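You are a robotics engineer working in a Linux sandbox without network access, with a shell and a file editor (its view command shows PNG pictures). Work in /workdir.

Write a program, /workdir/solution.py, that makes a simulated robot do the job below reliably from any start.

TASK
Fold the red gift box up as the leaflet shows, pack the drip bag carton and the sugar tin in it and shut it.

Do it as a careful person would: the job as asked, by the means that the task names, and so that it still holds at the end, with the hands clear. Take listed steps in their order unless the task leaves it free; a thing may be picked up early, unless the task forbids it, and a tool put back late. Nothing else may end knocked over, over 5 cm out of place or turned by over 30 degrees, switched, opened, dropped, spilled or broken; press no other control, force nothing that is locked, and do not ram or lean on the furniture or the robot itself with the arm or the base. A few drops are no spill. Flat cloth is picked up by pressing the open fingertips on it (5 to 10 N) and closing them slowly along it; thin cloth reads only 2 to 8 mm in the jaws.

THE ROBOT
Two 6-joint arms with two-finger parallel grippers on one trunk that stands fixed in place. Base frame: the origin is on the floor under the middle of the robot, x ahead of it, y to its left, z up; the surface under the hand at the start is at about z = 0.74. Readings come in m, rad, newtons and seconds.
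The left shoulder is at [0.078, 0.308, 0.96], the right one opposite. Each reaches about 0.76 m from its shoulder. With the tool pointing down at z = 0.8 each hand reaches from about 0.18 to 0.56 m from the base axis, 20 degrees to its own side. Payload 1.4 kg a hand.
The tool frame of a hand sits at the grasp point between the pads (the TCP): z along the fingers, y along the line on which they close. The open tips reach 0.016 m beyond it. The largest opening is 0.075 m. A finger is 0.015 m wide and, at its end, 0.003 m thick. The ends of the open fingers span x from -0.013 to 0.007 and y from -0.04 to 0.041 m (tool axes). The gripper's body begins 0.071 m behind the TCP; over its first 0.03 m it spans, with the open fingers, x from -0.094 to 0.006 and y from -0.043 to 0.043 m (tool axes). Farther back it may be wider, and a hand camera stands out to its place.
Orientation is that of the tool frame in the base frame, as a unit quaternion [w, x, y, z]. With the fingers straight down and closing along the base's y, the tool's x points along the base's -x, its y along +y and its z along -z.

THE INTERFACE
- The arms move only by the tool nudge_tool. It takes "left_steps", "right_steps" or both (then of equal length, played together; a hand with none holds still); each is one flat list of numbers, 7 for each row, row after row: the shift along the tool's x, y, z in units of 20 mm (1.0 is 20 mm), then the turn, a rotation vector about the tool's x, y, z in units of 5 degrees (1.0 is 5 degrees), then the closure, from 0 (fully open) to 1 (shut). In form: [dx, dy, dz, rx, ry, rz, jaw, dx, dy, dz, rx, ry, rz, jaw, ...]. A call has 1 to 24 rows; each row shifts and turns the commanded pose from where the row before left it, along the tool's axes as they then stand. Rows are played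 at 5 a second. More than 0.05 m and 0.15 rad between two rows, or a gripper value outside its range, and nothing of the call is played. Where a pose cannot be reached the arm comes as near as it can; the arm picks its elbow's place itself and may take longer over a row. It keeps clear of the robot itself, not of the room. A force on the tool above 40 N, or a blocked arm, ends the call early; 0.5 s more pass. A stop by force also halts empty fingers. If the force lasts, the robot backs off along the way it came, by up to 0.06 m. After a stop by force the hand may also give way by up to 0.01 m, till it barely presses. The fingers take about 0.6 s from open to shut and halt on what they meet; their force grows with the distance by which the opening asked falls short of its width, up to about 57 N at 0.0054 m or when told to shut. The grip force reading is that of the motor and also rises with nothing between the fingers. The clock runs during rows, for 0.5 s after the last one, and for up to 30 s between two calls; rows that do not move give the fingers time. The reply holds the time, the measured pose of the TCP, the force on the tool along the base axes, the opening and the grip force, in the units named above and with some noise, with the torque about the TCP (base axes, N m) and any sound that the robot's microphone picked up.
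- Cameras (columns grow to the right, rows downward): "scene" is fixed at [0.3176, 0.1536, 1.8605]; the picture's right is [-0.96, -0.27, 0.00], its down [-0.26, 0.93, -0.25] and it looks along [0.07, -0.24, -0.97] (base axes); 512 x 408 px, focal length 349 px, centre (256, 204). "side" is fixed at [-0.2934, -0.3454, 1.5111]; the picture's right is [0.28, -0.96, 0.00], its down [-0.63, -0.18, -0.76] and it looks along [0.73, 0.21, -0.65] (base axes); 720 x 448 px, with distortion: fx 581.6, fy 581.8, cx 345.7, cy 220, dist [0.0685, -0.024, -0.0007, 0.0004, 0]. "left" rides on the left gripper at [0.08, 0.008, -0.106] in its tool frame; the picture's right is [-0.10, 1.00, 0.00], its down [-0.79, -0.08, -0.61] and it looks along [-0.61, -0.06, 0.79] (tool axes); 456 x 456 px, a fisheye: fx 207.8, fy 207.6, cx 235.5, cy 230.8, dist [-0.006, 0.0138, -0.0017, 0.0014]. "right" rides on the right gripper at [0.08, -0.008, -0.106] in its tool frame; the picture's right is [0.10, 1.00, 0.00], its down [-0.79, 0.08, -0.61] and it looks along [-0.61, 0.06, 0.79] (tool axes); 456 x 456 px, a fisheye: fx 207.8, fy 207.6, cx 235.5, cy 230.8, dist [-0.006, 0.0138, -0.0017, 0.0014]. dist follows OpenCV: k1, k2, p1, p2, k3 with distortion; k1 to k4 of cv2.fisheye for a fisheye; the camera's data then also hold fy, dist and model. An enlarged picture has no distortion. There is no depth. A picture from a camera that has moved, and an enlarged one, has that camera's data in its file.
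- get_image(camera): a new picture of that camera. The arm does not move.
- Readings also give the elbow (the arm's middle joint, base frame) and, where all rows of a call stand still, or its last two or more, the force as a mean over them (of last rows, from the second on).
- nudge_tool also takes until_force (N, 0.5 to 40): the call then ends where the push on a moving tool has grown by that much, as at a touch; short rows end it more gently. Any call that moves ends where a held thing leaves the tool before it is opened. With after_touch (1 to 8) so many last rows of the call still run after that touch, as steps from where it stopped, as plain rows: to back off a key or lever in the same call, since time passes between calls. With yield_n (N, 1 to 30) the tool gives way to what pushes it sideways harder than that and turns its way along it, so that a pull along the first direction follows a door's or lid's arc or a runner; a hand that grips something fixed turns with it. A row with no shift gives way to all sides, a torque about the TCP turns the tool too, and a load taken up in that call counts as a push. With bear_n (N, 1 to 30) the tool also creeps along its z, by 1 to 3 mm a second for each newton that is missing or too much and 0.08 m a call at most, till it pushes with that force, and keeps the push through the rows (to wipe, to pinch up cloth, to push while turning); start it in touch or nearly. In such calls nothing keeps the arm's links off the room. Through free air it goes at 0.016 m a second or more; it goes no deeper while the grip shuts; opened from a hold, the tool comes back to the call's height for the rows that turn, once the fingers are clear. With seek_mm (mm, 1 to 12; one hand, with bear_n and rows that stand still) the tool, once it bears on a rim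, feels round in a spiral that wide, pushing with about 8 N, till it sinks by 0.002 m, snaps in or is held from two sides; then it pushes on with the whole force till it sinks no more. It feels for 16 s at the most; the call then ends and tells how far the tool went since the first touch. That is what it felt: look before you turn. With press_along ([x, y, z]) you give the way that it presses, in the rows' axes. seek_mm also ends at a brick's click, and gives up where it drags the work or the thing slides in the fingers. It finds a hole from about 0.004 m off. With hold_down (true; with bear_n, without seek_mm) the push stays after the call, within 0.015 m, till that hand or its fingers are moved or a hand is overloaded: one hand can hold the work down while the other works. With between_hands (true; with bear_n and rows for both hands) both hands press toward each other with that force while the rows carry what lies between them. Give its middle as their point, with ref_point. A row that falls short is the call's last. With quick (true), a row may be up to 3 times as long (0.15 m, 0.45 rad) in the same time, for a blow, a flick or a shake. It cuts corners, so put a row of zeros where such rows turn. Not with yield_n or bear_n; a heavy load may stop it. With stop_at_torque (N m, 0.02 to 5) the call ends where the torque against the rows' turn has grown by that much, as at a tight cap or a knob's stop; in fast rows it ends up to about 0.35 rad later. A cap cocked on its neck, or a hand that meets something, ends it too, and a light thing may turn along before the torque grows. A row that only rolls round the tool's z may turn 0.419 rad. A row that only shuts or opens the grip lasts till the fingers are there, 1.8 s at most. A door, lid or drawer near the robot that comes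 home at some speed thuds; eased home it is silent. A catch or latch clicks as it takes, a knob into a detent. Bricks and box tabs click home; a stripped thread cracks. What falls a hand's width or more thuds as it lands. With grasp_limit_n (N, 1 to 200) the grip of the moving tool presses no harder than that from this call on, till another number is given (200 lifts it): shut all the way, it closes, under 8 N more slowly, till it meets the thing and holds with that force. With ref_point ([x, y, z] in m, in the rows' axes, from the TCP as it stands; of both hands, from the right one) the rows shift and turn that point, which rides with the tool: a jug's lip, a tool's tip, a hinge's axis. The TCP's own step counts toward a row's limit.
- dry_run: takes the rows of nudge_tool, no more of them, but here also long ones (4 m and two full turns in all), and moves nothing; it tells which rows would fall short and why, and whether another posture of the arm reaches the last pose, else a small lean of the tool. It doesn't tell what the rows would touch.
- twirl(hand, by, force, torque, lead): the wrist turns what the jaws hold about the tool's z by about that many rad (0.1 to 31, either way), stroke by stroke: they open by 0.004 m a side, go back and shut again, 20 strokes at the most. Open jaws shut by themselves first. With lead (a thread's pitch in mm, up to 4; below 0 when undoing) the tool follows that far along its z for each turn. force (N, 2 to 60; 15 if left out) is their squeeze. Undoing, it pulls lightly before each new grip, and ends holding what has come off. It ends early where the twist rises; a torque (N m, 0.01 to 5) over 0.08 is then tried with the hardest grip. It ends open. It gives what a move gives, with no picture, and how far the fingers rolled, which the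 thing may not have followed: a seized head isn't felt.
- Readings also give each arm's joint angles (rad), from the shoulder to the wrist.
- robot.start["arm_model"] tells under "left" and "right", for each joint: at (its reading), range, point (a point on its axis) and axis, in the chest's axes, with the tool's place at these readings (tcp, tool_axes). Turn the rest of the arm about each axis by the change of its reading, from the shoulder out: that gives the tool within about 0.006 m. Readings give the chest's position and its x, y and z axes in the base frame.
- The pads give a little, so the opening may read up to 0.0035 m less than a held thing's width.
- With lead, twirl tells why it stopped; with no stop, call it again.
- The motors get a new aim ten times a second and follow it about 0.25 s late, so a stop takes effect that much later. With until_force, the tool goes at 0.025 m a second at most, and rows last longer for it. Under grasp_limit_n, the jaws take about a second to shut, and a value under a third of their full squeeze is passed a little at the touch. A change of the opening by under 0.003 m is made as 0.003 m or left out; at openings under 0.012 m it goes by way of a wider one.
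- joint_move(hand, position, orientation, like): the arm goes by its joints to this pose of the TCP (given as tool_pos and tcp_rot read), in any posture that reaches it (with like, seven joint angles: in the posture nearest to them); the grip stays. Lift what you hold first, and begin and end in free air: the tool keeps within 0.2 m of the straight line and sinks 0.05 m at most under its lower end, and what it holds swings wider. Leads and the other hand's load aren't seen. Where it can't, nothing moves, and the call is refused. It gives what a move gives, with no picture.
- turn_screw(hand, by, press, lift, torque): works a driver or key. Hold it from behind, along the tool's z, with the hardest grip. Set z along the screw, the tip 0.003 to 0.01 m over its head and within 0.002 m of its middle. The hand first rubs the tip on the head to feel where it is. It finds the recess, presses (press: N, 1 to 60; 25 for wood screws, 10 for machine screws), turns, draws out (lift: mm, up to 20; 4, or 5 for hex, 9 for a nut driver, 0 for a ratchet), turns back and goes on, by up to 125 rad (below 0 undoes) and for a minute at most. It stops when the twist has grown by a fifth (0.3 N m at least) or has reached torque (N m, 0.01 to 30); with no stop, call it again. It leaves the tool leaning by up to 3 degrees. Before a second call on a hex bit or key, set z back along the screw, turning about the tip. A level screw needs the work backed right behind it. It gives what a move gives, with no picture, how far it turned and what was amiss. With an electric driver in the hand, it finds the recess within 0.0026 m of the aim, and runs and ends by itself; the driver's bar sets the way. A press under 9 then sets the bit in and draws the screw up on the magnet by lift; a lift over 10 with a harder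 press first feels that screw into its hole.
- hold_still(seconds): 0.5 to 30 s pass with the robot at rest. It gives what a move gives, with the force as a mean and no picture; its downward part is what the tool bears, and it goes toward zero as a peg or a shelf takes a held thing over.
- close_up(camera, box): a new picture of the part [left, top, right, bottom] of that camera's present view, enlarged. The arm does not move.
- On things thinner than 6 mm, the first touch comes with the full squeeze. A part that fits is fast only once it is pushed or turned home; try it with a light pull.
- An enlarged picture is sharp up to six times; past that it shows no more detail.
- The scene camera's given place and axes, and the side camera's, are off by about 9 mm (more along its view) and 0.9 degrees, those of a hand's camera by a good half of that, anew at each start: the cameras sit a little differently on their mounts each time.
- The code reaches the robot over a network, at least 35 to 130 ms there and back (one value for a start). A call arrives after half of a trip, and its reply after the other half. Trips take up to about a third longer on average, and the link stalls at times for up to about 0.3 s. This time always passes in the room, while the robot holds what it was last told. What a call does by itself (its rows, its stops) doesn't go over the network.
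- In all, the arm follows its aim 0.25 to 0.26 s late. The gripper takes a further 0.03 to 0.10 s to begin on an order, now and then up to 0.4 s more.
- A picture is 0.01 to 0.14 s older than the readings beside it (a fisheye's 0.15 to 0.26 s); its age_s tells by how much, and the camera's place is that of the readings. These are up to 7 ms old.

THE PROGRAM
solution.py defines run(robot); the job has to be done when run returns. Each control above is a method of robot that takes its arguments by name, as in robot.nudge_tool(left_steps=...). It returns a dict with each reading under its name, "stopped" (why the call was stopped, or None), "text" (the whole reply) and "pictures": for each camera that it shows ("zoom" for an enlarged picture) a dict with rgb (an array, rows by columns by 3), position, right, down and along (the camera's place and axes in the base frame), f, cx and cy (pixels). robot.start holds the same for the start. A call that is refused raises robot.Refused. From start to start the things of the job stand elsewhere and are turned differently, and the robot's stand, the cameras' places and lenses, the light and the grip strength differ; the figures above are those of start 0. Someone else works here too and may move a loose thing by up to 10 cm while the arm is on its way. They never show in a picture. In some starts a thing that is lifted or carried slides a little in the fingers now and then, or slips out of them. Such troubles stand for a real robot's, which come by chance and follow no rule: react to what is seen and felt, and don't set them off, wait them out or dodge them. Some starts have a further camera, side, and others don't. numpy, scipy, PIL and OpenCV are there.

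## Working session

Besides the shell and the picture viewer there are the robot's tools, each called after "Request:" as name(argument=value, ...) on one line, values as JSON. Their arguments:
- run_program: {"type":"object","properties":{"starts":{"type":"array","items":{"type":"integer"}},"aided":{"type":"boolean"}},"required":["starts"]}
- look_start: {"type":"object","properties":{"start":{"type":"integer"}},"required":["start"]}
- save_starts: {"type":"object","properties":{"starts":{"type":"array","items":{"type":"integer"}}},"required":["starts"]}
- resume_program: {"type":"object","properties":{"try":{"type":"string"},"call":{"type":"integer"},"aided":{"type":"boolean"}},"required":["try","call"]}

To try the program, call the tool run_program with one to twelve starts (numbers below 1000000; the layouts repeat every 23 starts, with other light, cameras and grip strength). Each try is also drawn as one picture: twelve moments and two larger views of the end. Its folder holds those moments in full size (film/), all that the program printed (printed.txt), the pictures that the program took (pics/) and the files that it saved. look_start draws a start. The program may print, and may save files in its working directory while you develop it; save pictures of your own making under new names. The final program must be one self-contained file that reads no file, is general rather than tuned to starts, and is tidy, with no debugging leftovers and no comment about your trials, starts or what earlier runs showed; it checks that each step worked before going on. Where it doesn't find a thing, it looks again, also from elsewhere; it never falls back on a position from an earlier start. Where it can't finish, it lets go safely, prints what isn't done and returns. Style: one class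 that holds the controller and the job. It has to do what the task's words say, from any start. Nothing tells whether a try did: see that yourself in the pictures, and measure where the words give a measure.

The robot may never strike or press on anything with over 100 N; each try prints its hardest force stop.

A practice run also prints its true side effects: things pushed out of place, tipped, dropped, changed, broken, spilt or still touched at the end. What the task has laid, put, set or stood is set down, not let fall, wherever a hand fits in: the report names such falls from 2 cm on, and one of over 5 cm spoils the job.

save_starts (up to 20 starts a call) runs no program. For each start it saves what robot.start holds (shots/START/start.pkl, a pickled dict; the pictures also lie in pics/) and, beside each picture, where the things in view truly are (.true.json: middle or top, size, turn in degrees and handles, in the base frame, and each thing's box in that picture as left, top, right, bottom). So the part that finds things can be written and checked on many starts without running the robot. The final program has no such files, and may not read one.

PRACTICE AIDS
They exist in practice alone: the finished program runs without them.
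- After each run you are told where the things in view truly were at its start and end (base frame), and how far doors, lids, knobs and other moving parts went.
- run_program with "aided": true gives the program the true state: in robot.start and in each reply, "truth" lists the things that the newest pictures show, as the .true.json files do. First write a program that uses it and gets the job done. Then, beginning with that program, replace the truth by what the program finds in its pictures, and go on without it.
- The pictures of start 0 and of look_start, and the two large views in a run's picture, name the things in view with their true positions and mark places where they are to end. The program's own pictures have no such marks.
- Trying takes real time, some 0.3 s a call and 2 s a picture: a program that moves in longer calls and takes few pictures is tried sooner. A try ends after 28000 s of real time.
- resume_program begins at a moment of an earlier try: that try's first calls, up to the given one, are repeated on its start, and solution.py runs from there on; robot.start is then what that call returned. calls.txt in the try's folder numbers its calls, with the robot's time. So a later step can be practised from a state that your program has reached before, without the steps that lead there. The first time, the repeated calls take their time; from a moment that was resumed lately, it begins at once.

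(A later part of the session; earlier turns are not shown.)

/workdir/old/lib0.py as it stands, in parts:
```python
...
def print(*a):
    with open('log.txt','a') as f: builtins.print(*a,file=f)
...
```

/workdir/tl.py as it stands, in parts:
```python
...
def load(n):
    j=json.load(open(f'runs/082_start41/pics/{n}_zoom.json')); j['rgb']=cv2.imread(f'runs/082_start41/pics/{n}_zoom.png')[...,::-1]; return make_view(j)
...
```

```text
truly, at the end (base frame, m): red gift box middle [0.416, 0.005, 0.746], turned -90.0 degrees; drip bag carton middle [0.412, 0.009, 0.756], turned 89.0 degrees; red gift box inside top [0.42, 0.005, 0.747], turned -90.0 degrees; sugar tin middle [0.415, 0.007, 0.774], turned 90.0 degrees; red gift box left wall top middle [0.416, 0.095, 0.805], turned to 93.7 degrees (shut 90.0, open 0.0); red gift box right wall top middle [0.417, -0.085, 0.805], turned to 93.6 degrees (shut 90.0, open 0.0); red gift box left front ear middle [0.385, 0.095, 0.774], turned to 89.5 degrees (shut 90.0, open 0.0); red gift box right front ear middle [0.386, -0.085, 0.774], turned to 89.5 degrees (shut 90.0, open 0.0); red gift box left outer wall middle [0.416, 0.098, 0.776], turned to 89.5 degrees (shut 90.0, open 0.0); red gift box right outer wall middle [0.417, -0.089, 0.776], turned to 89.5 degrees (shut 90.0, open 0.0); red gift box left inner wall middle [0.416, 0.091, 0.776], turned to 85.6 degrees (shut 90.0, open 0.0); red gift box right inner wall middle [0.417, -0.082, 0.776], turned to 85.7 degrees (shut 90.0, open 0.0); red gift box left lid wing middle [0.417, 0.086, 0.781], turned to 92.1 degrees (shut 90.0, open 0.0); red gift box right lid wing middle [0.417, -0.075, 0.781], turned to 95.4 degrees (shut 90.0, open 0.0); red gift box left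 back ear middle [0.446, 0.095, 0.774], turned to 89.5 degrees (shut 90.0, open 0.0); red gift box right back ear middle [0.446, -0.085, 0.774], turned to 89.5 degrees (shut 90.0, open 0.0)
truly, parts that move: red gift box left inner wall turns from 90 (shut) to 0 (open) degrees: 0 at the start, 0 to 106.3 on the way, 85.6 at the end; red gift box left wall top turns from 90 (shut) to 0 (open) degrees: 0 at the start, 0 to 98.5 on the way, 93.7 at the end; red gift box left outer wall turns from 90 (shut) to 0 (open) degrees: -0 at the start, -0.2 to 90.4 on the way, 89.5 at the end; red gift box left front ear turns from 90 (shut) to 0 (open) degrees: -0 at the start, -29 to 152.4 on the way, 89.5 at the end; red gift box front wall turns from 90 (shut) to 0 (open) degrees: 0 at the start, 0 to 147.2 on the way, 89.2 at the end; red gift box right front ear turns from 90 (shut) to 0 (open) degrees: -0 at the start, -29 to 159.7 on the way, 89.5 at the end; red gift box left back ear turns from 90 (shut) to 0 (open) degrees: 0 at the start, -75.2 to 153.6 on the way, 89.5 at the end; red gift box right outer wall turns from 90 (shut) to 0 (open) degrees: -0 at the start, -0.1 to 90.4 on the way, 89.5 at the end
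The box is folded, packed and shut.

start 130: the program ran to its end; ended at 2068 s after 865 calls; force stops 0; side effects: none; picture: runs/094_start130/film.png
truly, at the start (base frame, m): red gift box middle [0.315, -0.066, 0.743], turned -125.0 degrees; drip bag carton middle [0.386, 0.316, 0.751], turned 177.0 degrees; red gift box inside top [0.318, -0.068, 0.745], turned -125.0 degrees; sugar tin middle [0.406, -0.397, 0.751], turned -25.0 degrees; red gift box left front ear middle [0.314, 0.075, 0.743], turned to -0.0 degrees (shut 90.0, open 0.0); red gift box left outer wall middle [0.386, 0.035, 0.743], turned to -0.0 degrees (shut 90.0, open 0.0); red gift box left wall top middle [0.405, 0.061, 0.743], turned to 0.0 degrees (shut 90.0, open 0.0); red gift box left inner wall middle [0.424, 0.088, 0.743], turned to 0.0 degrees (shut 90.0, open 0.0); red gift box front wall middle [0.247, -0.017, 0.743], turned to 0.0 degrees (shut 90.0, open 0.0); red gift box left back ear middle [0.448, -0.021, 0.743], turned to 0.0 degrees (shut 90.0, open 0.0); red gift box back wall middle [0.383, -0.114, 0.743], turned to -0.0 degrees (shut 90.0, open 0.0); red gift box right front ear middle [0.182, -0.111, 0.743], turned to -0.0 degrees (shut 90.0, open 0.0); red gift box left lid wing middle [0.51, -0.077, 0.743], turned to 0.0 degrees (shut 90.0, open 0.0); red gift box right outer wall middle [0.244, -0.166, 0.743], turned to -0.0 degrees (shut 90.0, open 0.0); red gift box lid middle [0.45, -0.162, 0.743], turned to -0.0 degrees (shut 90.0, open 0.0); red gift box right inner wall middle [0.206, -0.219, 0.743], turned to 0.0 degrees (shut 90.0, open 0.0)
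truly, at the end (base frame, m): red gift box middle [0.424, -0.003, 0.743], turned -86.0 degrees; drip bag carton middle [0.421, -0.003, 0.754], turned 93.0 degrees; red gift box inside top [0.428, -0.003, 0.745], turned -86.0 degrees; sugar tin middle [0.423, -0.004, 0.772], turned 93.0 degrees; leaflet middle [0.683, -0.389, 0.874], turned -108.0 degrees; red gift box right wall top middle [0.43, -0.093, 0.802], turned to 93.2 degrees (shut 90.0, open 0.0); red gift box left wall top middle [0.418, 0.087, 0.802], turned to 93.6 degrees (shut 90.0, open 0.0); red gift box right front ear middle [0.4, -0.095, 0.772], turned to 89.5 degrees (shut 90.0, open 0.0); red gift box right outer wall middle [0.431, -0.096, 0.773], turned to 89.5 degrees (shut 90.0, open 0.0); red gift box right inner wall middle [0.43, -0.089, 0.773], turned to 86.1 degrees (shut 90.0, open 0.0); red gift box left outer wall middle [0.418, 0.09, 0.773], turned to 89.5 degrees (shut 90.0, open 0.0); red gift box left front ear middle [0.387, 0.085, 0.772], turned to 89.5 degrees (shut 90.0, open 0.0); red gift box right lid wing middle [0.431, -0.084, 0.778], turned to 91.9 degrees (shut 90.0, open 0.0); red gift box left inner wall middle [0.418, 0.083, 0.773], turned to 85.6 degrees (shut 90.0, open 0.0); red gift box right back ear middle [0.46, -0.091, 0.771], turned to 89.5 degrees (shut 90.0, open 0.0); red gift box left lid wing middle [0.419, 0.078, 0.778], turned to 91.8 degrees (shut 90.0, open 0.0)
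truly, parts that move: red gift box left front ear turns from 90 (shut) to 0 (open) degrees: -0 at the start, -26.9 to 155.7 on the way, 89.5 at the end; red gift box left outer wall turns from 90 (shut) to 0 (open) degrees: -0 at the start, -0.2 to 90.4 on the way, 89.5 at the end; red gift box left wall top turns from 90 (shut) to 0 (open) degrees: 0 at the start, 0 to 98.6 on the way, 93.6 at the end; red gift box left inner wall turns from 90 (shut) to 0 (open) degrees: 0 at the start, 0 to 104.8 on the way, 85.6 at the end; red gift box front wall turns from 90 (shut) to 0 (open) degrees: 0 at the start, 0 to 146 on the way, 89.2 at the end; red gift box left back ear turns from 90 (shut) to 0 (open) degrees: 0 at the start, -75.3 to 154.1 on the way, 89.5 at the end; red gift box back wall turns from 90 (shut) to 0 (open) degrees: -0 at the start, -0.1 to 160.1 on the way, 91.1 at the end; red gift box right front ear turns from 90 (shut) to 0 (open) degrees: -0 at the start, -26.9 to 155.6 on the way, 89.5 at the end
setting the walls upright: stopped in row 15 (right hand): the arm was blocked (forearm on something outside); the commanded pose is now the measured one
setting the walls upright: stopped in row 15 (right hand): the arm was blocked; the commanded pose is now the measured one
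The box is folded, packed and shut.

start 131: the program ran to its end; ended at 1755 s after 689 calls; force stops 1, the hardest at 40 N; side effects: none; picture: runs/094_start131/film.png
truly, at the start (base frame, m): red gift box middle [0.468, 0.072, 0.737], turned -87.0 degrees; drip bag carton middle [0.386, 0.417, 0.745], turned -130.0 degrees; red gift box inside top [0.472, 0.072, 0.739], turned -87.0 degrees; sugar tin middle [0.488, -0.264, 0.745], turned 111.0 degrees; red gift box left front ear middle [0.38, 0.181, 0.737], turned to -0.0 degrees (shut 90.0, open 0.0); red gift box right front ear middle [0.392, -0.046, 0.737], turned to -0.0 degrees (shut 90.0, open 0.0); red gift box left outer wall middle [0.461, 0.195, 0.737], turned to -0.0 degrees (shut 90.0, open 0.0); red gift box left wall top middle [0.459, 0.227, 0.737], turned to 0.0 degrees (shut 90.0, open 0.0); red gift box front wall middle [0.385, 0.067, 0.737], turned to 0.0 degrees (shut 90.0, open 0.0); red gift box left inner wall middle [0.457, 0.26, 0.737], turned to 0.0 degrees (shut 90.0, open 0.0); red gift box right wall top middle [0.477, -0.084, 0.737], turned to 0.0 degrees (shut 90.0, open 0.0); red gift box right inner wall middle [0.479, -0.116, 0.737], turned to 0.0 degrees (shut 90.0, open 0.0); red gift box right outer wall middle [0.475, -0.051, 0.737], turned to -0.0 degrees (shut 90.0, open 0.0); red gift box left back ear middle [0.544, 0.19, 0.737], turned to 0.0 degrees (shut 90.0, open 0.0); red gift box back wall middle [0.552, 0.076, 0.737], turned to -0.0 degrees (shut 90.0, open 0.0); red gift box right back ear middle [0.556, -0.037, 0.737], turned to 0.0 degrees (shut 90.0, open 0.0)
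truly, at the end (base frame, m): red gift box middle [0.399, -0.001, 0.737], turned -90.0 degrees; drip bag carton middle [0.396, -0.001, 0.748], turned 90.0 degrees; red gift box inside top [0.403, -0.001, 0.739], turned -90.0 degrees; sugar tin middle [0.398, 0.0, 0.766], turned -91.0 degrees; red gift box right wall top middle [0.4, -0.091, 0.796], turned to 93.6 degrees (shut 90.0, open 0.0); red gift box left wall top middle [0.399, 0.089, 0.796], turned to 93.0 degrees (shut 90.0, open 0.0); red gift box right front ear middle [0.369, -0.091, 0.766], turned to 89.5 degrees (shut 90.0, open 0.0); red gift box right outer wall middle [0.4, -0.095, 0.767], turned to 89.5 degrees (shut 90.0, open 0.0); red gift box left front ear middle [0.368, 0.089, 0.766], turned to 89.5 degrees (shut 90.0, open 0.0); red gift box left outer wall middle [0.399, 0.092, 0.767], turned to 89.5 degrees (shut 90.0, open 0.0); red gift box right inner wall middle [0.4, -0.087, 0.767], turned to 85.7 degrees (shut 90.0, open 0.0); red gift box right lid wing middle [0.4, -0.082, 0.773], turned to 92.3 degrees (shut 90.0, open 0.0); red gift box left inner wall middle [0.399, 0.085, 0.767], turned to 86.3 degrees (shut 90.0, open 0.0); red gift box left lid wing middle [0.4, 0.08, 0.773], turned to 91.8 degrees (shut 90.0, open 0.0); red gift box right back ear middle [0.429, -0.091, 0.765], turned to 89.5 degrees (shut 90.0, open 0.0); red gift box left back ear middle [0.429, 0.089, 0.765], turned to 89.5 degrees (shut 90.0, open 0.0)
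truly, parts that move: red gift box left front ear turns from 90 (shut) to 0 (open) degrees: -0 at the start, -53 to 157.8 on the way, 89.5 at the end; red gift box right front ear turns from 90 (shut) to 0 (open) degrees: -0 at the start, -53 to 158.5 on the way, 89.5 at the end; red gift box left outer wall turns from 90 (shut) to 0 (open) degrees: -0 at the start, -0.3 to 90.4 on the way, 89.5 at the end; red gift box left wall top turns from 90 (shut) to 0 (open) degrees: 0 at the start, 0 to 98.7 on the way, 93 at the end; red gift box front wall turns from 90 (shut) to 0 (open) degrees: 0 at the start, 0 to 153.4 on the way, 89.2 at the end; red gift box left inner wall turns from 90 (shut) to 0 (open) degrees: 0 at the start, 0 to 107.7 on the way, 86.3 at the end; red gift box right wall top turns from 90 (shut) to 0 (open) degrees: 0 at the start, 0 to 98.2 on the way, 93.6 at the end; red gift box right inner wall turns from 90 (shut) to 0 (open) degrees: 0 at the start, 0 to 106.9 on the way, 85.7 at the end
folding the left side: stopped in row 2 (right hand): the force on the tool passed its limit at 40 N (the readings are from after the stop); the commanded pose is now the measured one
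The box is folded, packed and shut.

start 132: the program ran to its end; ended at 1669 s after 652 calls; force stops 0; side effects: none; picture: runs/094_start132/film.png
truly, at the start (base frame, m): red gift box middle [0.453, 0.034, 0.747], turned -119.0 degrees; drip bag carton middle [0.445, 0.295, 0.755], turned -78.0 degrees; red gift box inside top [0.457, 0.032, 0.749], turned -119.0 degrees; sugar tin middle [0.56, -0.33, 0.755], turned 86.0 degrees; red gift box front wall middle [0.38, 0.074, 0.747], turned to 0.0 degrees (shut 90.0, open 0.0); red gift box right front ear middle [0.327, -0.027, 0.747], turned to -0.0 degrees (shut 90.0, open 0.0); red gift box left front ear middle [0.435, 0.173, 0.747], turned to -0.0 degrees (shut 90.0, open 0.0); red gift box right outer wall middle [0.395, -0.074, 0.747], turned to -0.0 degrees (shut 90.0, open 0.0); red gift box right wall top middle [0.379, -0.103, 0.747], turned to 0.0 degrees (shut 90.0, open 0.0); red gift box right inner wall middle [0.364, -0.131, 0.747], turned to 0.0 degrees (shut 90.0, open 0.0); red gift box left outer wall middle [0.512, 0.142, 0.747], turned to -0.0 degrees (shut 90.0, open 0.0); red gift box left wall top middle [0.528, 0.171, 0.747], turned to 0.0 degrees (shut 90.0, open 0.0); red gift box back wall middle [0.527, -0.006, 0.747], turned to -0.0 degrees (shut 90.0, open 0.0); red gift box right back ear middle [0.471, -0.105, 0.747], turned to 0.0 degrees (shut 90.0, open 0.0); red gift box left inner wall middle [0.543, 0.199, 0.747], turned to 0.0 degrees (shut 90.0, open 0.0); red gift box left back ear middle [0.58, 0.095, 0.747], turned to 0.0 degrees (shut 90.0, open 0.0)
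truly, at the end (base frame, m): red gift box middle [0.402, -0.01, 0.747], turned -91.0 degrees; drip bag carton middle [0.399, -0.01, 0.758], turned -91.0 degrees; red gift box inside top [0.406, -0.01, 0.749], turned -91.0 degrees; sugar tin middle [0.4, -0.009, 0.776], turned -90.0 degrees; red gift box right wall top middle [0.401, -0.1, 0.806], turned to 93.6 degrees (shut 90.0, open 0.0); red gift box right front ear middle [0.37, -0.1, 0.776], turned to 89.5 degrees (shut 90.0, open 0.0); red gift box right outer wall middle [0.401, -0.103, 0.777], turned to 89.5 degrees (shut 90.0, open 0.0); red gift box left wall top middle [0.403, 0.08, 0.806], turned to 93.6 degrees (shut 90.0, open 0.0); red gift box right inner wall middle [0.401, -0.096, 0.777], turned to 85.7 degrees (shut 90.0, open 0.0); red gift box right lid wing middle [0.402, -0.091, 0.782], turned to 93.6 degrees (shut 90.0, open 0.0); red gift box right back ear middle [0.431, -0.1, 0.775], turned to 89.5 degrees (shut 90.0, open 0.0); red gift box left front ear middle [0.372, 0.081, 0.776], turned to 89.5 degrees (shut 90.0, open 0.0); red gift box left outer wall middle [0.403, 0.084, 0.777], turned to 89.5 degrees (shut 90.0, open 0.0); red gift box left inner wall middle [0.403, 0.077, 0.777], turned to 85.7 degrees (shut 90.0, open 0.0); red gift box left lid wing middle [0.404, 0.071, 0.782], turned to 92.5 degrees (shut 90.0, open 0.0); red gift box left back ear middle [0.433, 0.08, 0.775], turned to 89.5 degrees (shut 90.0, open 0.0)
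truly, parts that move: red gift box front wall turns from 90 (shut) to 0 (open) degrees: 0 at the start, 0 to 153.7 on the way, 89.2 at the end; red gift box right front ear turns from 90 (shut) to 0 (open) degrees: -0 at the start, -53.9 to 161 on the way, 89.5 at the end; red gift box left front ear turns from 90 (shut) to 0 (open) degrees: -0 at the start, -53.9 to 158.5 on the way, 89.5 at the end; red gift box right outer wall turns from 90 (shut) to 0 (open) degrees: -0 at the start, -0.1 to 90.4 on the way, 89.5 at the end; red gift box right wall top turns from 90 (shut) to 0 (open) degrees: 0 at the start, 0 to 98.5 on the way, 93.6 at the end; red gift box right inner wall turns from 90 (shut) to 0 (open) degrees: 0 at the start, 0 to 108.2 on the way, 85.7 at the end; red gift box left outer wall turns from 90 (shut) to 0 (open) degrees: -0 at the start, -0.1 to 90.5 on the way, 89.5 at the end; red gift box left wall top turns from 90 (shut) to 0 (open) degrees: 0 at the start, -0.1 to 99 on the way, 93.6 at the end
The box is folded, packed and shut.

start 134: the program ran to its end; ended at 1656 s after 647 calls; force stops 0; side effects: none; picture: runs/094_start134/film.png
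truly, at the start (base frame, m): red gift box middle [0.477, -0.127, 0.747], turned -102.0 degrees; drip bag carton middle [0.622, 0.164, 0.755], turned 149.0 degrees; red gift box inside top [0.481, -0.128, 0.749], turned -102.0 degrees; sugar tin middle [0.4, -0.504, 0.755], turned 148.0 degrees; red gift box right front ear middle [0.373, -0.221, 0.747], turned to -0.0 degrees (shut 90.0, open 0.0); red gift box right wall top middle [0.444, -0.279, 0.747], turned to 0.0 degrees (shut 90.0, open 0.0); red gift box right outer wall middle [0.451, -0.247, 0.747], turned to -0.0 degrees (shut 90.0, open 0.0); red gift box right inner wall middle [0.437, -0.311, 0.747], turned to 0.0 degrees (shut 90.0, open 0.0); red gift box front wall middle [0.395, -0.11, 0.747], turned to 0.0 degrees (shut 90.0, open 0.0); red gift box right back ear middle [0.533, -0.255, 0.747], turned to 0.0 degrees (shut 90.0, open 0.0); red gift box back wall middle [0.558, -0.144, 0.747], turned to -0.0 degrees (shut 90.0, open 0.0); red gift box left front ear middle [0.42, 0.001, 0.747], turned to -0.0 degrees (shut 90.0, open 0.0); red gift box left outer wall middle [0.502, -0.007, 0.747], turned to -0.0 degrees (shut 90.0, open 0.0); red gift box right lid wing middle [0.617, -0.263, 0.747], turned to 0.0 degrees (shut 90.0, open 0.0); red gift box left wall top middle [0.509, 0.026, 0.747], turned to 0.0 degrees (shut 90.0, open 0.0); red gift box lid middle [0.638, -0.161, 0.747], turned to -0.0 degrees (shut 90.0, open 0.0)
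truly, at the end (base frame, m): red gift box middle [0.415, -0.002, 0.747], turned -91.0 degrees; drip bag carton middle [0.41, -0.006, 0.758], turned 89.0 degrees; red gift box inside top [0.419, -0.003, 0.749], turned -91.0 degrees; sugar tin middle [0.414, -0.002, 0.776], turned -91.0 degrees; red gift box right wall top middle [0.413, -0.093, 0.806], turned to 93.6 degrees (shut 90.0, open 0.0); red gift box left wall top middle [0.417, 0.088, 0.806], turned to 93.7 degrees (shut 90.0, open 0.0); red gift box right front ear middle [0.382, -0.092, 0.776], turned to 89.5 degrees (shut 90.0, open 0.0); red gift box right outer wall middle [0.413, -0.096, 0.777], turned to 89.5 degrees (shut 90.0, open 0.0); red gift box left front ear middle [0.386, 0.088, 0.776], turned to 89.5 degrees (shut 90.0, open 0.0); red gift box left outer wall middle [0.417, 0.091, 0.777], turned to 89.5 degrees (shut 90.0, open 0.0); red gift box right inner wall middle [0.413, -0.089, 0.777], turned to 85.7 degrees (shut 90.0, open 0.0); red gift box right lid wing middle [0.414, -0.083, 0.783], turned to 94.0 degrees (shut 90.0, open 0.0); red gift box right back ear middle [0.443, -0.093, 0.775], turned to 89.5 degrees (shut 90.0, open 0.0); red gift box left inner wall middle [0.416, 0.084, 0.777], turned to 85.6 degrees (shut 90.0, open 0.0); red gift box left lid wing middle [0.417, 0.079, 0.783], turned to 92.3 degrees (shut 90.0, open 0.0); red gift box left back ear middle [0.446, 0.087, 0.775], turned to 89.5 degrees (shut 90.0, open 0.0)
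truly, parts that move: red gift box right front ear turns from 90 (shut) to 0 (open) degrees: -0 at the start, -29.7 to 155.8 on the way, 89.5 at the end; red gift box right wall top turns from 90 (shut) to 0 (open) degrees: 0 at the start, 0 to 98.6 on the way, 93.6 at the end; red gift box right outer wall turns from 90 (shut) to 0 (open) degrees: -0 at the start, -0.5 to 90.4 on the way, 89.5 at the end; red gift box right inner wall turns from 90 (shut) to 0 (open) degrees: 0 at the start, 0 to 107 on the way, 85.7 at the end; red gift box front wall turns from 90 (shut) to 0 (open) degrees: 0 at the start, 0 to 147.4 on the way, 89.2 at the end; red gift box right back ear turns from 90 (shut) to 0 (open) degrees: 0 at the start, -75.2 to 151.4 on the way, 89.5 at the end; red gift box back wall turns from 90 (shut) to 0 (open) degrees: -0 at the start, -0.1 to 160 on the way, 91.2 at the end; red gift box left front ear turns from 90 (shut) to 0 (open) degrees: -0 at the start, -29.7 to 154.6 on the way, 89.5 at the end
putting the drip bag carton aside: the drip bag carton has moved
The box is folded, packed and shut.

start 135: the program ran to its end; ended at 1583 s after 626 calls; force stops 0; side effects: none; picture: runs/094_start135/film.png
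truly, at the start (base frame, m): red gift box middle [0.402, -0.038, 0.75], turned -139.0 degrees; drip bag carton middle [0.358, 0.25, 0.758], turned 63.0 degrees; red gift box inside top [0.405, -0.041, 0.752], turned -139.0 degrees; sugar tin middle [0.383, -0.338, 0.758], turned 166.0 degrees; red gift box right back ear middle [0.371, -0.174, 0.75], turned to 0.0 degrees (shut 90.0, open 0.0); red gift box right wall top middle [0.285, -0.14, 0.75], turned to 0.0 degrees (shut 90.0, open 0.0); red gift box right inner wall middle [0.261, -0.161, 0.75], turned to 0.0 degrees (shut 90.0, open 0.0); red gift box right outer wall middle [0.31, -0.119, 0.75], turned to -0.0 degrees (shut 90.0, open 0.0); red gift box right lid wing middle [0.433, -0.231, 0.75], turned to 0.0 degrees (shut 90.0, open 0.0); red gift box back wall middle [0.457, -0.101, 0.75], turned to -0.0 degrees (shut 90.0, open 0.0); red gift box right front ear middle [0.263, -0.051, 0.75], turned to -0.0 degrees (shut 90.0, open 0.0); red gift box lid middle [0.511, -0.163, 0.75], turned to -0.0 degrees (shut 90.0, open 0.0); red gift box tuck flap middle [0.563, -0.221, 0.75], turned to -0.0 degrees (shut 90.0, open 0.0); red gift box front wall middle [0.348, 0.025, 0.75], turned to 0.0 degrees (shut 90.0, open 0.0); red gift box left back ear middle [0.542, -0.025, 0.75], turned to 0.0 degrees (shut 90.0, open 0.0); red gift box left lid wing middle [0.589, -0.095, 0.75], turned to 0.0 degrees (shut 90.0, open 0.0)
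truly, at the end (base frame, m): red gift box middle [0.405, 0.0, 0.75], turned -88.0 degrees; drip bag carton middle [0.401, 0.003, 0.761], turned -89.0 degrees; red gift box inside top [0.409, 0.001, 0.752], turned -88.0 degrees; sugar tin middle [0.403, 0.004, 0.779], turned -88.0 degrees; red gift box right wall top middle [0.408, -0.09, 0.809], turned to 93.5 degrees (shut 90.0, open 0.0); red gift box right front ear middle [0.377, -0.091, 0.779], turned to 89.5 degrees (shut 90.0, open 0.0); red gift box left wall top middle [0.402, 0.091, 0.809], turned to 92.7 degrees (shut 90.0, open 0.0); red gift box right outer wall middle [0.408, -0.093, 0.78], turned to 89.5 degrees (shut 90.0, open 0.0); red gift box right inner wall middle [0.408, -0.086, 0.78], turned to 85.8 degrees (shut 90.0, open 0.0); red gift box right lid wing middle [0.408, -0.08, 0.786], turned to 93.7 degrees (shut 90.0, open 0.0); red gift box left front ear middle [0.372, 0.09, 0.779], turned to 89.5 degrees (shut 90.0, open 0.0); red gift box left outer wall middle [0.402, 0.094, 0.78], turned to 89.5 degrees (shut 90.0, open 0.0); red gift box right back ear middle [0.437, -0.089, 0.778], turned to 89.5 degrees (shut 90.0, open 0.0); red gift box left inner wall middle [0.402, 0.087, 0.78], turned to 86.6 degrees (shut 90.0, open 0.0); red gift box left lid wing middle [0.403, 0.082, 0.786], turned to 91.7 degrees (shut 90.0, open 0.0); red gift box left back ear middle [0.432, 0.091, 0.778], turned to 89.5 degrees (shut 90.0, open 0.0)
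truly, parts that move: red gift box right back ear turns from 90 (shut) to 0 (open) degrees: 0 at the start, -74.6 to 151.6 on the way, 89.5 at the end; red gift box right wall top turns from 90 (shut) to 0 (open) degrees: 0 at the start, 0 to 98.1 on the way, 93.5 at the end; red gift box right inner wall turns from 90 (shut) to 0 (open) degrees: 0 at the start, 0 to 109.4 on the way, 85.8 at the end; red gift box right outer wall turns from 90 (shut) to 0 (open) degrees: -0 at the start, -0.2 to 90.4 on the way, 89.5 at the end; red gift box right lid wing turns from 90 (shut) to 0 (open) degrees: 0 at the start, -0.1 to 160.1 on the way, 93.7 at the end; red gift box back wall turns from 90 (shut) to 0 (open) degrees: -0 at the start, -0.2 to 159.9 on the way, 91.2 at the end; red gift box right front ear turns from 90 (shut) to 0 (open) degrees: -0 at the start, -32.4 to 159.3 on the way, 89.5 at the end; red gift box lid turns from 90 (shut) to 0 (open) degrees: -0 at the start, -64.4 to 91.3 on the way, 91.3 at the end
The box is folded, packed and shut.

start 137: the program ran to its end; ended at 1632 s after 617 calls; force stops 0; side effects: none; picture: runs/094_start137/film.png
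truly, at the start (base frame, m): red gift box middle [0.458, 0.075, 0.743], turned -86.0 degrees; drip bag carton middle [0.508, 0.422, 0.75], turned -132.0 degrees; red gift box inside top [0.462, 0.076, 0.744], turned -86.0 degrees; sugar tin middle [0.518, -0.292, 0.75], turned 41.0 degrees; red gift box right front ear middle [0.383, -0.043, 0.743], turned to -0.0 degrees (shut 90.0, open 0.0); red gift box right wall top middle [0.468, -0.08, 0.743], turned to 0.0 degrees (shut 90.0, open 0.0); red gift box right inner wall middle [0.47, -0.112, 0.743], turned to 0.0 degrees (shut 90.0, open 0.0); red gift box right outer wall middle [0.466, -0.047, 0.743], turned to -0.0 degrees (shut 90.0, open 0.0); red gift box front wall middle [0.375, 0.07, 0.743], turned to 0.0 degrees (shut 90.0, open 0.0); red gift box right back ear middle [0.547, -0.033, 0.743], turned to 0.0 degrees (shut 90.0, open 0.0); red gift box left front ear middle [0.369, 0.184, 0.743], turned to -0.0 degrees (shut 90.0, open 0.0); red gift box back wall middle [0.542, 0.081, 0.743], turned to -0.0 degrees (shut 90.0, open 0.0); red gift box left outer wall middle [0.451, 0.198, 0.743], turned to -0.0 degrees (shut 90.0, open 0.0); red gift box right lid wing middle [0.63, -0.018, 0.743], turned to 0.0 degrees (shut 90.0, open 0.0); red gift box left inner wall middle [0.447, 0.263, 0.743], turned to 0.0 degrees (shut 90.0, open 0.0); red gift box left wall top middle [0.449, 0.231, 0.743], turned to 0.0 degrees (shut 90.0, open 0.0)
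truly, at the end (base frame, m): red gift box middle [0.405, -0.005, 0.743], turned -89.0 degrees; drip bag carton middle [0.402, -0.005, 0.753], turned 91.0 degrees; red gift box inside top [0.409, -0.005, 0.744], turned -89.0 degrees; sugar tin middle [0.403, -0.004, 0.771], turned 93.0 degrees; red gift box right wall top middle [0.407, -0.095, 0.802], turned to 93.6 degrees (shut 90.0, open 0.0); red gift box left wall top middle [0.403, 0.085, 0.802], turned to 93.2 degrees (shut 90.0, open 0.0); red gift box right front ear middle [0.377, -0.096, 0.771], turned to 89.5 degrees (shut 90.0, open 0.0); red gift box right outer wall middle [0.407, -0.098, 0.773], turned to 89.5 degrees (shut 90.0, open 0.0); red gift box left front ear middle [0.372, 0.085, 0.771], turned to 89.5 degrees (shut 90.0, open 0.0); red gift box left outer wall middle [0.403, 0.089, 0.773], turned to 89.5 degrees (shut 90.0, open 0.0); red gift box right inner wall middle [0.407, -0.091, 0.772], turned to 85.7 degrees (shut 90.0, open 0.0); red gift box right lid wing middle [0.408, -0.086, 0.778], turned to 92.4 degrees (shut 90.0, open 0.0); red gift box left inner wall middle [0.403, 0.082, 0.772], turned to 86.1 degrees (shut 90.0, open 0.0); red gift box left lid wing middle [0.404, 0.076, 0.778], turned to 93.5 degrees (shut 90.0, open 0.0); red gift box right back ear middle [0.437, -0.094, 0.77], turned to 89.5 degrees (shut 90.0, open 0.0); red gift box left back ear middle [0.432, 0.086, 0.77], turned to 89.5 degrees (shut 90.0, open 0.0)
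truly, parts that move: red gift box right front ear turns from 90 (shut) to 0 (open) degrees: -0 at the start, -27.9 to 158.6 on the way, 89.5 at the end; red gift box right wall top turns from 90 (shut) to 0 (open) degrees: 0 at the start, 0 to 98.3 on the way, 93.6 at the end; red gift box right inner wall turns from 90 (shut) to 0 (open) degrees: 0 at the start, 0 to 107 on the way, 85.7 at the end; red gift box right outer wall turns from 90 (shut) to 0 (open) degrees: -0 at the start, -0.1 to 90.4 on the way, 89.5 at the end; red gift box front wall turns from 90 (shut) to 0 (open) degrees: 0 at the start, 0 to 146.8 on the way, 89.3 at the end; red gift box right back ear turns from 90 (shut) to 0 (open) degrees: 0 at the start, -74.8 to 153 on the way, 89.5 at the end; red gift box left front ear turns from 90 (shut) to 0 (open) degrees: -0 at the start, -27.9 to 157.9 on the way, 89.5 at the end; red gift box back wall turns from 90 (shut) to 0 (open) degrees: -0 at the start, -0.2 to 159.9 on the way, 91.1 at the end
The box is folded, packed and shut.
```

```bash
cd /workdir; cp -r src old/src_094; cat runs/094_start116/log.txt | cut -c1-150 | head -50; ./R 094
```

```text
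gauge [-3.2 -4.   0.3 -0.4]
[48] cal [11] real 64 dbox [0 0 0 0 0] 
[56]   
>> put_aside 
[81]   
>> drag_blank 
[90]   
>> drag_blank 1
[99]  dbox [0 1 0 0 0] 
>> drag_blank 2
[108]  dbox [1 1 0 0 0] 
>> drag_blank 3
[117]  dbox [0 0 0 1 0] 
>> drag_blank 4
[126]  dbox [1 1 0 0 0] 
>> drag_blank 5
[135]  dbox [0 1 0 1 0] 
>> drag_blank 6
[144]  dbox [0 0 0 0 0] 
>> drag_blank 7
[153]  dbox [0 0 0 1 0] 
>> drag_blank 8
[166] END t=333 real 314 dbox [1 1 0 0 0] 
116:  | short 0 stop 0 views 0
120: set_walls 1,slant_side 1, | short 0 stop 0 views 0
125: slant_lid 1,set_walls 1,fold_side 1, | short 0 stop 2 views 0
126:  | short 0 stop 0 views 0
127: set_walls 1, | short 0 stop 0 views 0
130: put_aside 1,put_aside 2,put_aside 3,put_aside 4,set_walls 1,set_walls 2,set_walls 3,slant_side 1,put_aside 1,put_aside 2,put_aside 3,put_aside 4,put_aside 5, | short 0 stop 2 views 0
131: set_walls 1,fold_side 1, | short 0 stop 1 views 0
132: set_walls 1, | short 0 stop 1 views 0
134: put_aside 1,set_walls 1, | short 0 stop 0 views 0
135: slant_side 1, | short 0 stop 0 views 0
137: set_walls 1, | short 0 stop 0 views 0
92: set_walls 1, | short 0 stop 0 views 0
```

View /workdir/runs/094_start116/film.png

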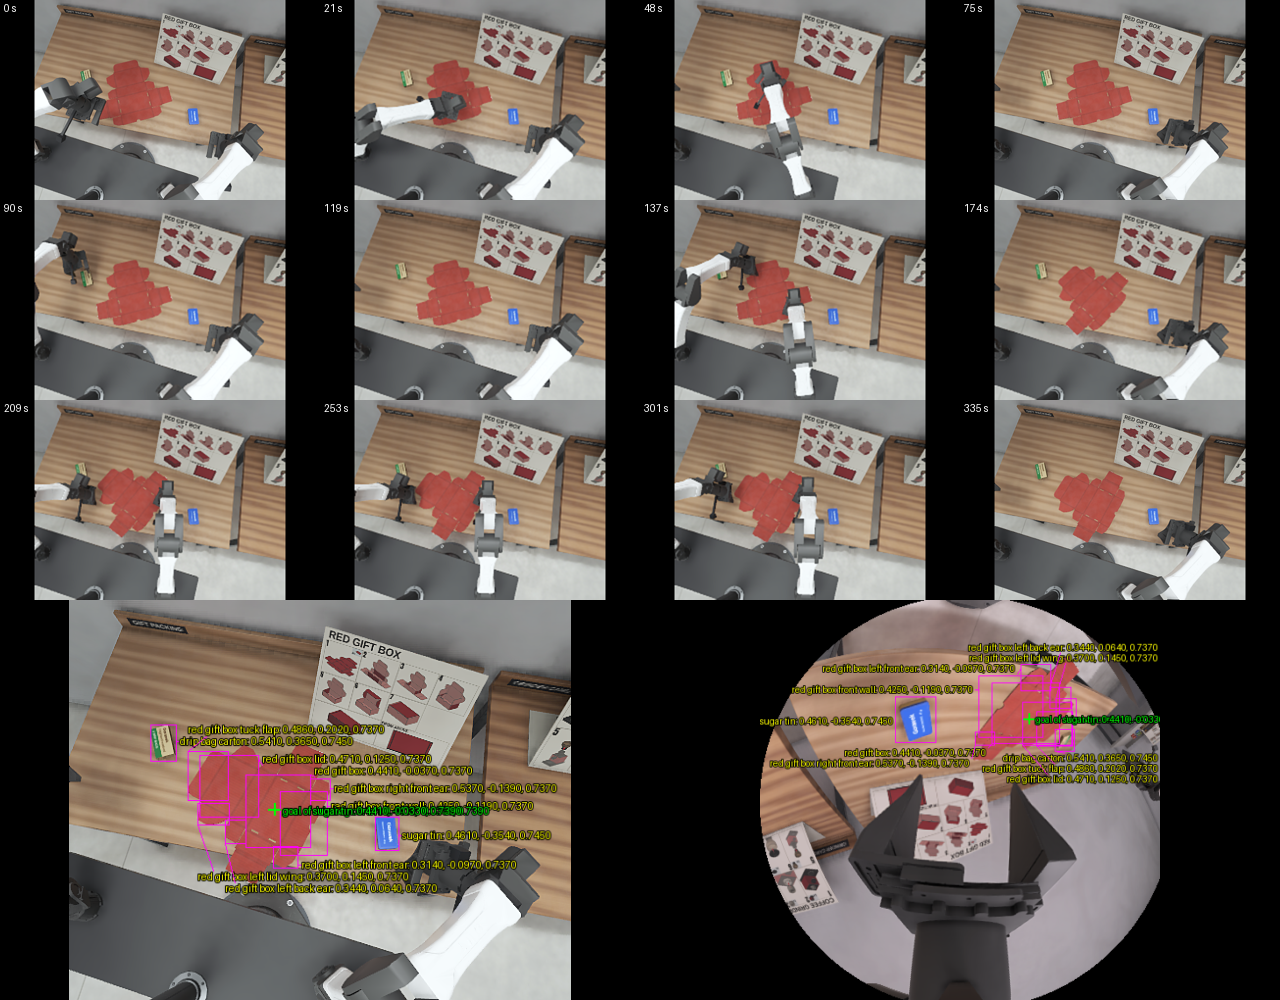

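```bash
cd /workdir && python - <<'E'
import pickle, glob, json, numpy as np, solution as S
np.set_printoptions(suppress=True, precision=0, linewidth=200)
for f in ['c81','c90','c99','c108','c153']:
    d=pickle.load(open(f'runs/094_start116/{f}.pkl','rb'))[0]
    print(f,{k:round(d['box'][k]) for k in ('x','y','yaw')})
print(d['home'],d['sideways'])
for n in range(23):
    L=None
    for f in glob.glob(f'shots/{n}/pics/*.true.json'):
        j=json.load(open(f))
        for t in (j if isinstance(j,list) else j.get('things',j.get('truth'))):
            if t['name']=='leaflet': L=t
    print(n, L and {k:v for k,v in L.items() if k in('centre','size','yaw','tilt')})
E
./S 094 130 | cut -c1-170 | head -90
```

```text
c81 {'x': 443, 'y': -11, 'yaw': -59}
c90 {'x': 449, 'y': -23, 'yaw': -31}
c99 {'x': 453, 'y': -30, 'yaw': -26}
c108 {'x': 453, 'y': -38, 'yaw': -23}
c153 {'x': 439, 'y': -41, 'yaw': -12}
{'x': np.float64(400.0), 'y': 0, 'z': np.float64(737.2924731956892), 'yaw': -90} {'x': 420, 'y': -50, 'z': np.float64(737.2924731956892), 'yaw': 0}
0 {'centre': [0.64, -0.488, 0.873], 'size': [0.42, 0.193, 0.265], 'yaw': -119.0, 'tilt': 0}
1 None
2 None
3 None
4 None
5 None
6 None
7 None
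8 None
9 None
10 None
11 None
12 None
13 None
14 None
15 None
16 None
17 None
18 None
19 None
20 None
21 None
22 None
gauge [-5.6 -1. 1.2 -0.3]|[49] cal [11] real 64 dbox [0 0 0 0 0]|[62]
>> put_aside|[82]
>> put_aside 1|[102]
>> put_aside 2|[122]
>> put_aside 3|[142]
>> put_aside 4|[162]
>> drag_blank|[171] dbox [-1 -1 0 0 0]
>> drag_blank 1|gauge [-5.4 -0.8 1.6 0.5]|[226] cal [11, 13] real 348 dbox [0 0 0 0 0]|[226]
>> slant_lid|~ lid=28 tuck=8|[248] lid=9 tuck=0
>> raise_front|[253] pinch 2.6 dbox [-2 13 12 -1 9] back=5 front=17|~ dbox [-6 2 0 1 0] back=0 front=123 lid=11|[261] dbox [ 0 -1 0 0 0] front=70
>> push_front_over|~ front=146 LFE=-27 RFE=-27|[276] front=87 LFE=-12 RFE=-12
>> draw_back_up|[281] pinch 2.4 front=79 lid=14 tuck=12|~ dbox [0 0 0 0 0] back=87 lid=18 tuck=-5|[291] back=44 front=78 lid=12 tuck=-1
>> push_back_over|~ back=160 LBE=-75 lid=-65 RBE=-75|[309] dbox [0 0 0 1 0] back=91 LBE=-42 lid=-35 RBE=-42
>> turn_box|[312] pinch 2.2 dbox [ 0 -2 0 1 0] back=88 front=90|[320] dbox [0 0 0 0 0] back=85 front=87
>> fold_ears|~ back=81 LBE=154|~ front=80 LBE=90 LFE=156|[341] LFE=91
>> fold_ears|~ back=77 RBE=153|~ front=77 RBE=90 RFE=156|[362] dbox [-1 -1 0 0 0] RFE=91
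>> set_walls| STOPPED 366 row 15 (right hand): the arm was blocked (forearm on something outside)| IK MISS 374 (11, 'right', [501.0, -195.0, 865.0], [-0.11, 1.25, 0.69, 1
>> set_walls 1| STOPPED 384 row 15 (right hand): the arm was blocked| IK MISS 392 (12, 'right', [502.0, -195.0, 865.0], [-0.11, 1.25, 0.68, 1.52, 0.52, -0.17])|[398]
>> set_walls 2|[427] dbox [0 0 0 0 0] back=92 front=87
>> set_walls 3|[444] dbox [ 0 -1 0 0 0] back=88
>> slant_side|~ RI=6|[464]
>> slant_side 1|~ dbox [0 0 0 0 0] RI=24 RT=12|[480] dbox [ 0 -1 0 0 0] RI=10 RT=2
>> fold_side|~ RFE=89 RI=40 RO=88 RT=98| HEARD 498 heard: click, click|[517] dbox [ 0 -1 0 1 0] RI=86 RO=90 RT=93
>> slant_side|~ LI=21 LT=16|[535] dbox [ 0 -1 0 0 0] LI=9 LT=5
>> fold_side|~ LFE=89 LI=28 LO=88 LT=99| HEARD 549 heard: click, click|[572] dbox [ 0 -1 0 1 0] back=89 front=89 LI=86 LO=90 LT=94
>> put_in|[603]
>> put_aside|[623]
>> put_aside 1|[643]
>> put_aside 2|[663]
>> put_aside 3|[683]
>> put_aside 4|[703]
>> put_aside 5|[723]
>> put_in|[750]
>> fold_wing|[756] pinch 2.2 back=91 lid=13 tuck=4|~ dbox [ 1 3 0 -1 0] LW=157 lid=15 tuck=3|[775] dbox [-1 -1 0 1 0] LW=92 lid=4 tuck=1
>> turn_box|[778] pinch 2.2 dbox [0 2 0 1 0]|[786] dbox [ 0 -2 0 0 0]
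>> fold_wing|[793] pinch 2.0 dbox [ 0 -1 0 0 0] lid=18 RO=90 tuck=4|~ dbox [-2 3 0 1 0] back=90 lid=20 RO=90 RW=157|[812] dbox [-1 -1 0 1 0] lid=4 RW=92 tuck=1
>> fold_tuck|[819] pinch 2.2 lid=19 RO=90 tuck=3|~ dbox [-1 0 0 0 0] lid=-16 tuck=100|[833] dbox [ 0 -1 0 0 0] lid=1 RO=90 tuck=57
>> shut_lid|~ dbox [1 0 0 1 0] back=91 lid=91 tuck=88|[865] END t=2068 real 2205 dbox [ 0 -1 0 0 0]|
```

View /workdir/runs/094_start130/film.png

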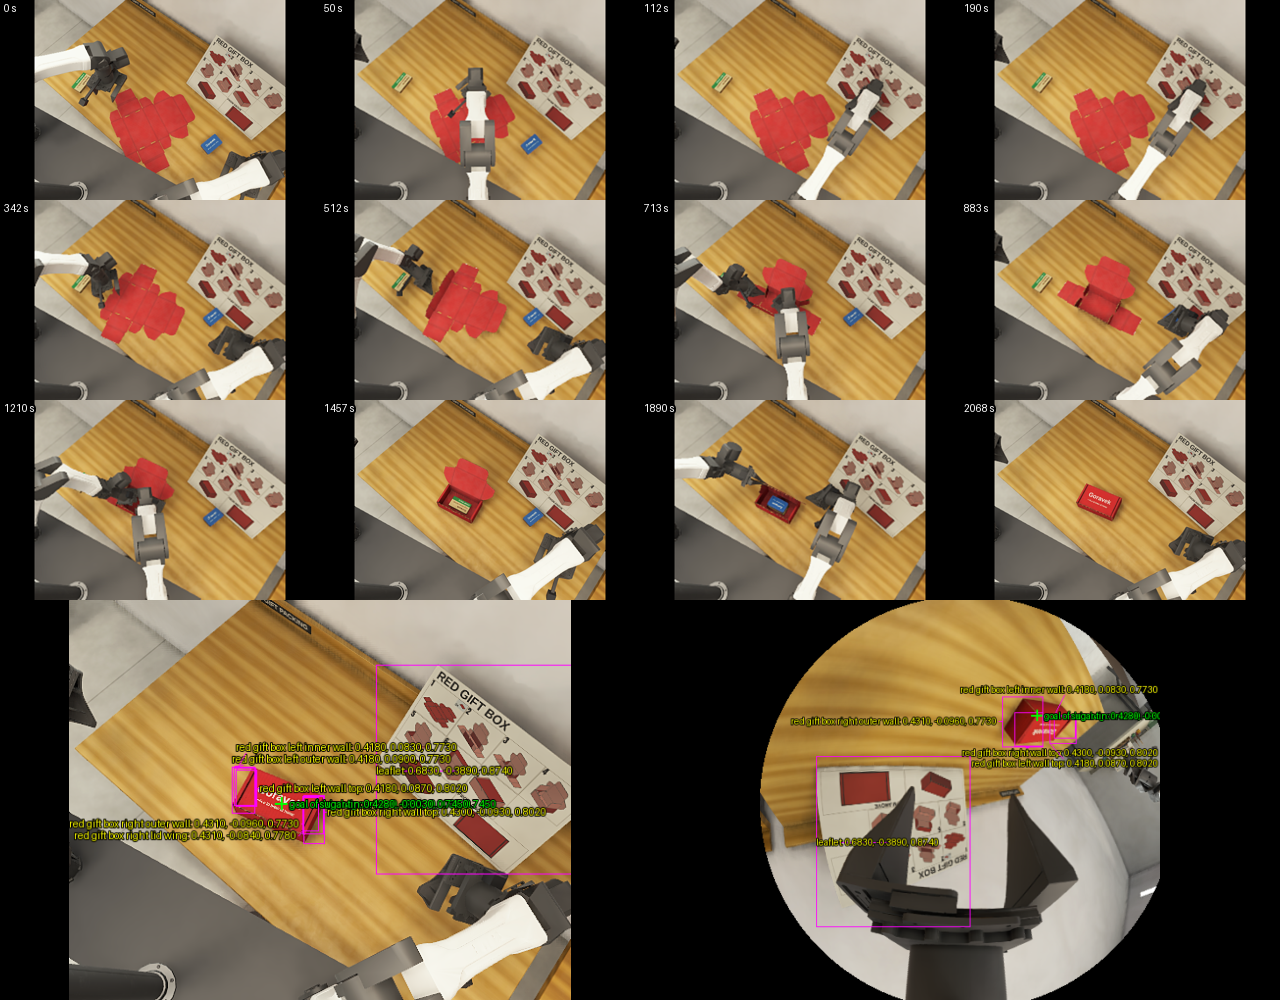

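```bash
cd /workdir && grep -n "def " src/d_see.py; sed -n '/^def table_grid/,/^def search_thing/p' src/d_see.py; sed -n '/^def find_table/,$p' src/d_see.py | head -40; python - <<'E'
import pickle, glob, json, numpy as np, solution as S
np.set_printoptions(suppress=True, precision=0, linewidth=200)
for f in ['c62','c82','c102','c122','c142','c162','c603','c623','c643','c663','c683','c703','c723']:
    d=pickle.load(open(f'runs/094_start130/{f}.pkl','rb'))[0]
    print(f,{k[:4]:(v[0][:2],round(v[1])) for k,v in d['places'].items()}, d['home']['x'])
E
```

```text
5:def redness(colours):
9:def is_warm(colours):
13:def card_limit(image):
21:def make_view(picture):
31:def through_lens(view, local):
40:def project(view, points):
44:def pick(image, pixels):
49:def silhouette(view, points, faces):
58:def find_outline(view, placed, reach):
90:def seen_edges(view, placed):
107:def edge_motion(view, points, outward, faces):
115:def edge_strength(view, pixels, normals, steps):
123:def find_edges(view, placed, reach):
136:def shadow(view, placed, scale):
145:def evidence_of_card(view, scale):
150:def edge_support(view, placed):
156:def likeness(box, views):
163:def scan_angle(box, name, views):
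169:def scan_pose(box, view, most):
183:def mismatch(box, view):
192:def fit_box(box, spread, views, reaches=(12, 8, 5, 3, 2), find=find_outline):
225:def fit_folded(box, views, loose, free):
227:    def refine(box, views, spread, *reaches):
241:def camera_spread(shift, turn):
245:def grid_around(p, half, cell):
251:def table_grid(z):
255:def stamp(grid, *outlines):
263:def laid(outline, x, y, yaw):
267:def oblong(length, width):
271:def search_blank(view, z):
285:def search_thing(view, thing, grid, step, where=True):
299:    def lettering(side):
308:def find_table(view, z):
321:def finger_ends(opening):
325:def find_finger_ends(view, camera, opening):
def table_grid(z):
    return grid_around([400, 0, z], 680, 4)[:, 70:-30]


def stamp(grid, *outlines):
    """A mask of polygons on a level grid."""
    mask, cell = np.zeros(grid.shape[:2], np.float32), norm(grid[0, 1] - grid[0, 0])
    for outline in outlines:
        cv2.fillPoly(mask, [np.round((outline - grid[0, 0, :2]) / cell * 8).astype(np.int32)], 1, shift=3)
    return mask


def laid(outline, x, y, yaw):
    return outline @ rz(yaw)[:2, :2].T + [x, y]


def oblong(length, width):
    return np.array([(-1, -1), (1, -1), (1, 1), (-1, 1)]) * [length / 2, width / 2]


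def search_blank(view, z):
    """The place and turn of the flat blank that fit a view best, and how well, from 0 to 1."""
    grid = table_grid(z)
    colours = pick(view.image, project(view, grid))
    evidence = np.where(redness(colours) > view.limit, 1, -1. * is_warm(colours)).astype(np.float32)
    best = (0, 0, 0, 0)
    for yaw in range(-180, 180, 3):
        shape = stamp(grid_around(NONE, 320, 4), *[laid(panel.outline, 0, 0, yaw) for panel in PANELS.values()])
        kernel = 2 * shape - cv2.dilate(shape, np.ones((9, 9)))
        _, score, _, (i, j) = cv2.minMaxLoc(cv2.filter2D(evidence, -1, kernel, borderType=cv2.BORDER_CONSTANT))
        best = max(best, (score / abs(kernel).sum(), *grid[j, i, :2], yaw))
    return best


def search_thing(view, thing, grid, step, where=True):
def find_table(view, z):
    """Masks on the table's grid: where its bare top is seen, and all that lies between."""
    colours = pick(view.image, project(view, table_grid(z)))
    warmth = np.clip((colours[..., 0] - colours[..., 2]) / (colours[..., 0] + 10) * 600, 0, 255).astype(np.uint8)
    bare = (colours[..., 0] > 0) & (redness(colours) < view.limit)
    top = (bare & (warmth > cv2.threshold(warmth[bare], 0, 1, cv2.THRESH_OTSU)[0])).astype(np.uint8)
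    top = cv2.morphologyEx(cv2.medianBlur(top, 5), cv2.MORPH_OPEN, np.ones((9, 9)))
    patches = cv2.findContours(top, cv2.RETR_EXTERNAL, cv2.CHAIN_APPROX_SIMPLE)[0]
    large = [patch for patch in patches if cv2.contourArea(patch) > max(map(cv2.contourArea, patches)) / 5]
    whole = cv2.fillConvexPoly(np.zeros_like(top), cv2.convexHull(np.concatenate(large)), 1)
    return top & whole, whole


def finger_ends(opening):
    return np.array([[5.8, side * (opening / 2 + 1.7), -1.5] for side in (-1, 1)])


def find_finger_ends(view, camera, opening):
    """The pixels at which the two open fingers end, in an enlarged picture of the hand's own camera."""
    warmth = view.image[..., 0] - view.image[..., 2]
    dark = (warmth < np.maximum(.5 * cv2.dilate(warmth, np.ones((31, 31))), 15)).astype(np.float32)
    found = []
    for side, end in zip((-1, 1), finger_ends(opening)):
        corners = end + [[0, 0, 0], [0, 4 * side, -20], [0, -1.7 * side, -20], [-25, -1.7 * side, -20]]
        pixels = through_lens(view, (corners - camera[0]) @ camera[1])
        shape = np.zeros((61, 61), np.float32)
        cv2.fillConvexPoly(shape, cv2.convexHull((pixels - pixels[0] + 30).astype(np.int32)), 1)
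        score = cv2.filter2D(dark, -1, shape / shape.sum() - (1 - shape) / (1 - shape).sum() * 2)
        rows, columns = np.indices(score.shape)
        score[np.hypot(columns - pixels[0, 0], rows - pixels[0, 1]) > .17 * view.focus[0]] = -1
        _, best, _, (u, v) = cv2.minMaxLoc(score)
        near = (dark > 0) & (abs(columns - u) < 12) & (abs(rows - v) < 15)
        if best < .45 or not near.any():
            return None
        top = rows[near].min()
        found.append([columns[near & (rows < top + 4)].mean(), top - .5])
    return np.array(found)
c62 {'drip': (array([379., 315.]), 177), 'suga': (array([ 400., -398.]), 156)} 400.0
c82 {'drip': (array([379., 315.]), 177), 'suga': (array([ 518., -350.]), 156)} 400.0
c102 {'drip': (array([379., 315.]), 177), 'suga': (array([ 520., -356.]), 156)} 400.0
c122 {'drip': (array([379., 315.]), 177), 'suga': (array([ 520., -360.]), 156)} 400.0
c142 {'drip': (array([379., 315.]), 177), 'suga': (array([ 522., -358.]), 156)} 400.0
c162 {'drip': (array([379., 315.]), 177), 'suga': (array([ 526., -352.]), 156)} 400.0
c603 {'drip': (array([410., -12.]), 90), 'suga': (array([ 526., -352.]), 156)} 405.0
c623 {'drip': (array([410., -12.]), 90), 'suga': (array([ 526., -356.]), 156)} 405.0
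c643 {'drip': (array([410., -12.]), 90), 'suga': (array([ 526., -362.]), 156)} 405.0
c663 {'drip': (array([410., -12.]), 90), 'suga': (array([ 526., -368.]), 156)} 405.0
c683 {'drip': (array([410., -12.]), 90), 'suga': (array([ 524., -376.]), 156)} 405.0
c703 {'drip': (array([410., -12.]), 90), 'suga': (array([ 524., -384.]), 156)} 405.0
c723 {'drip': (array([410., -12.]), 90), 'suga': (array([ 524., -390.]), 156)} 405.0
```

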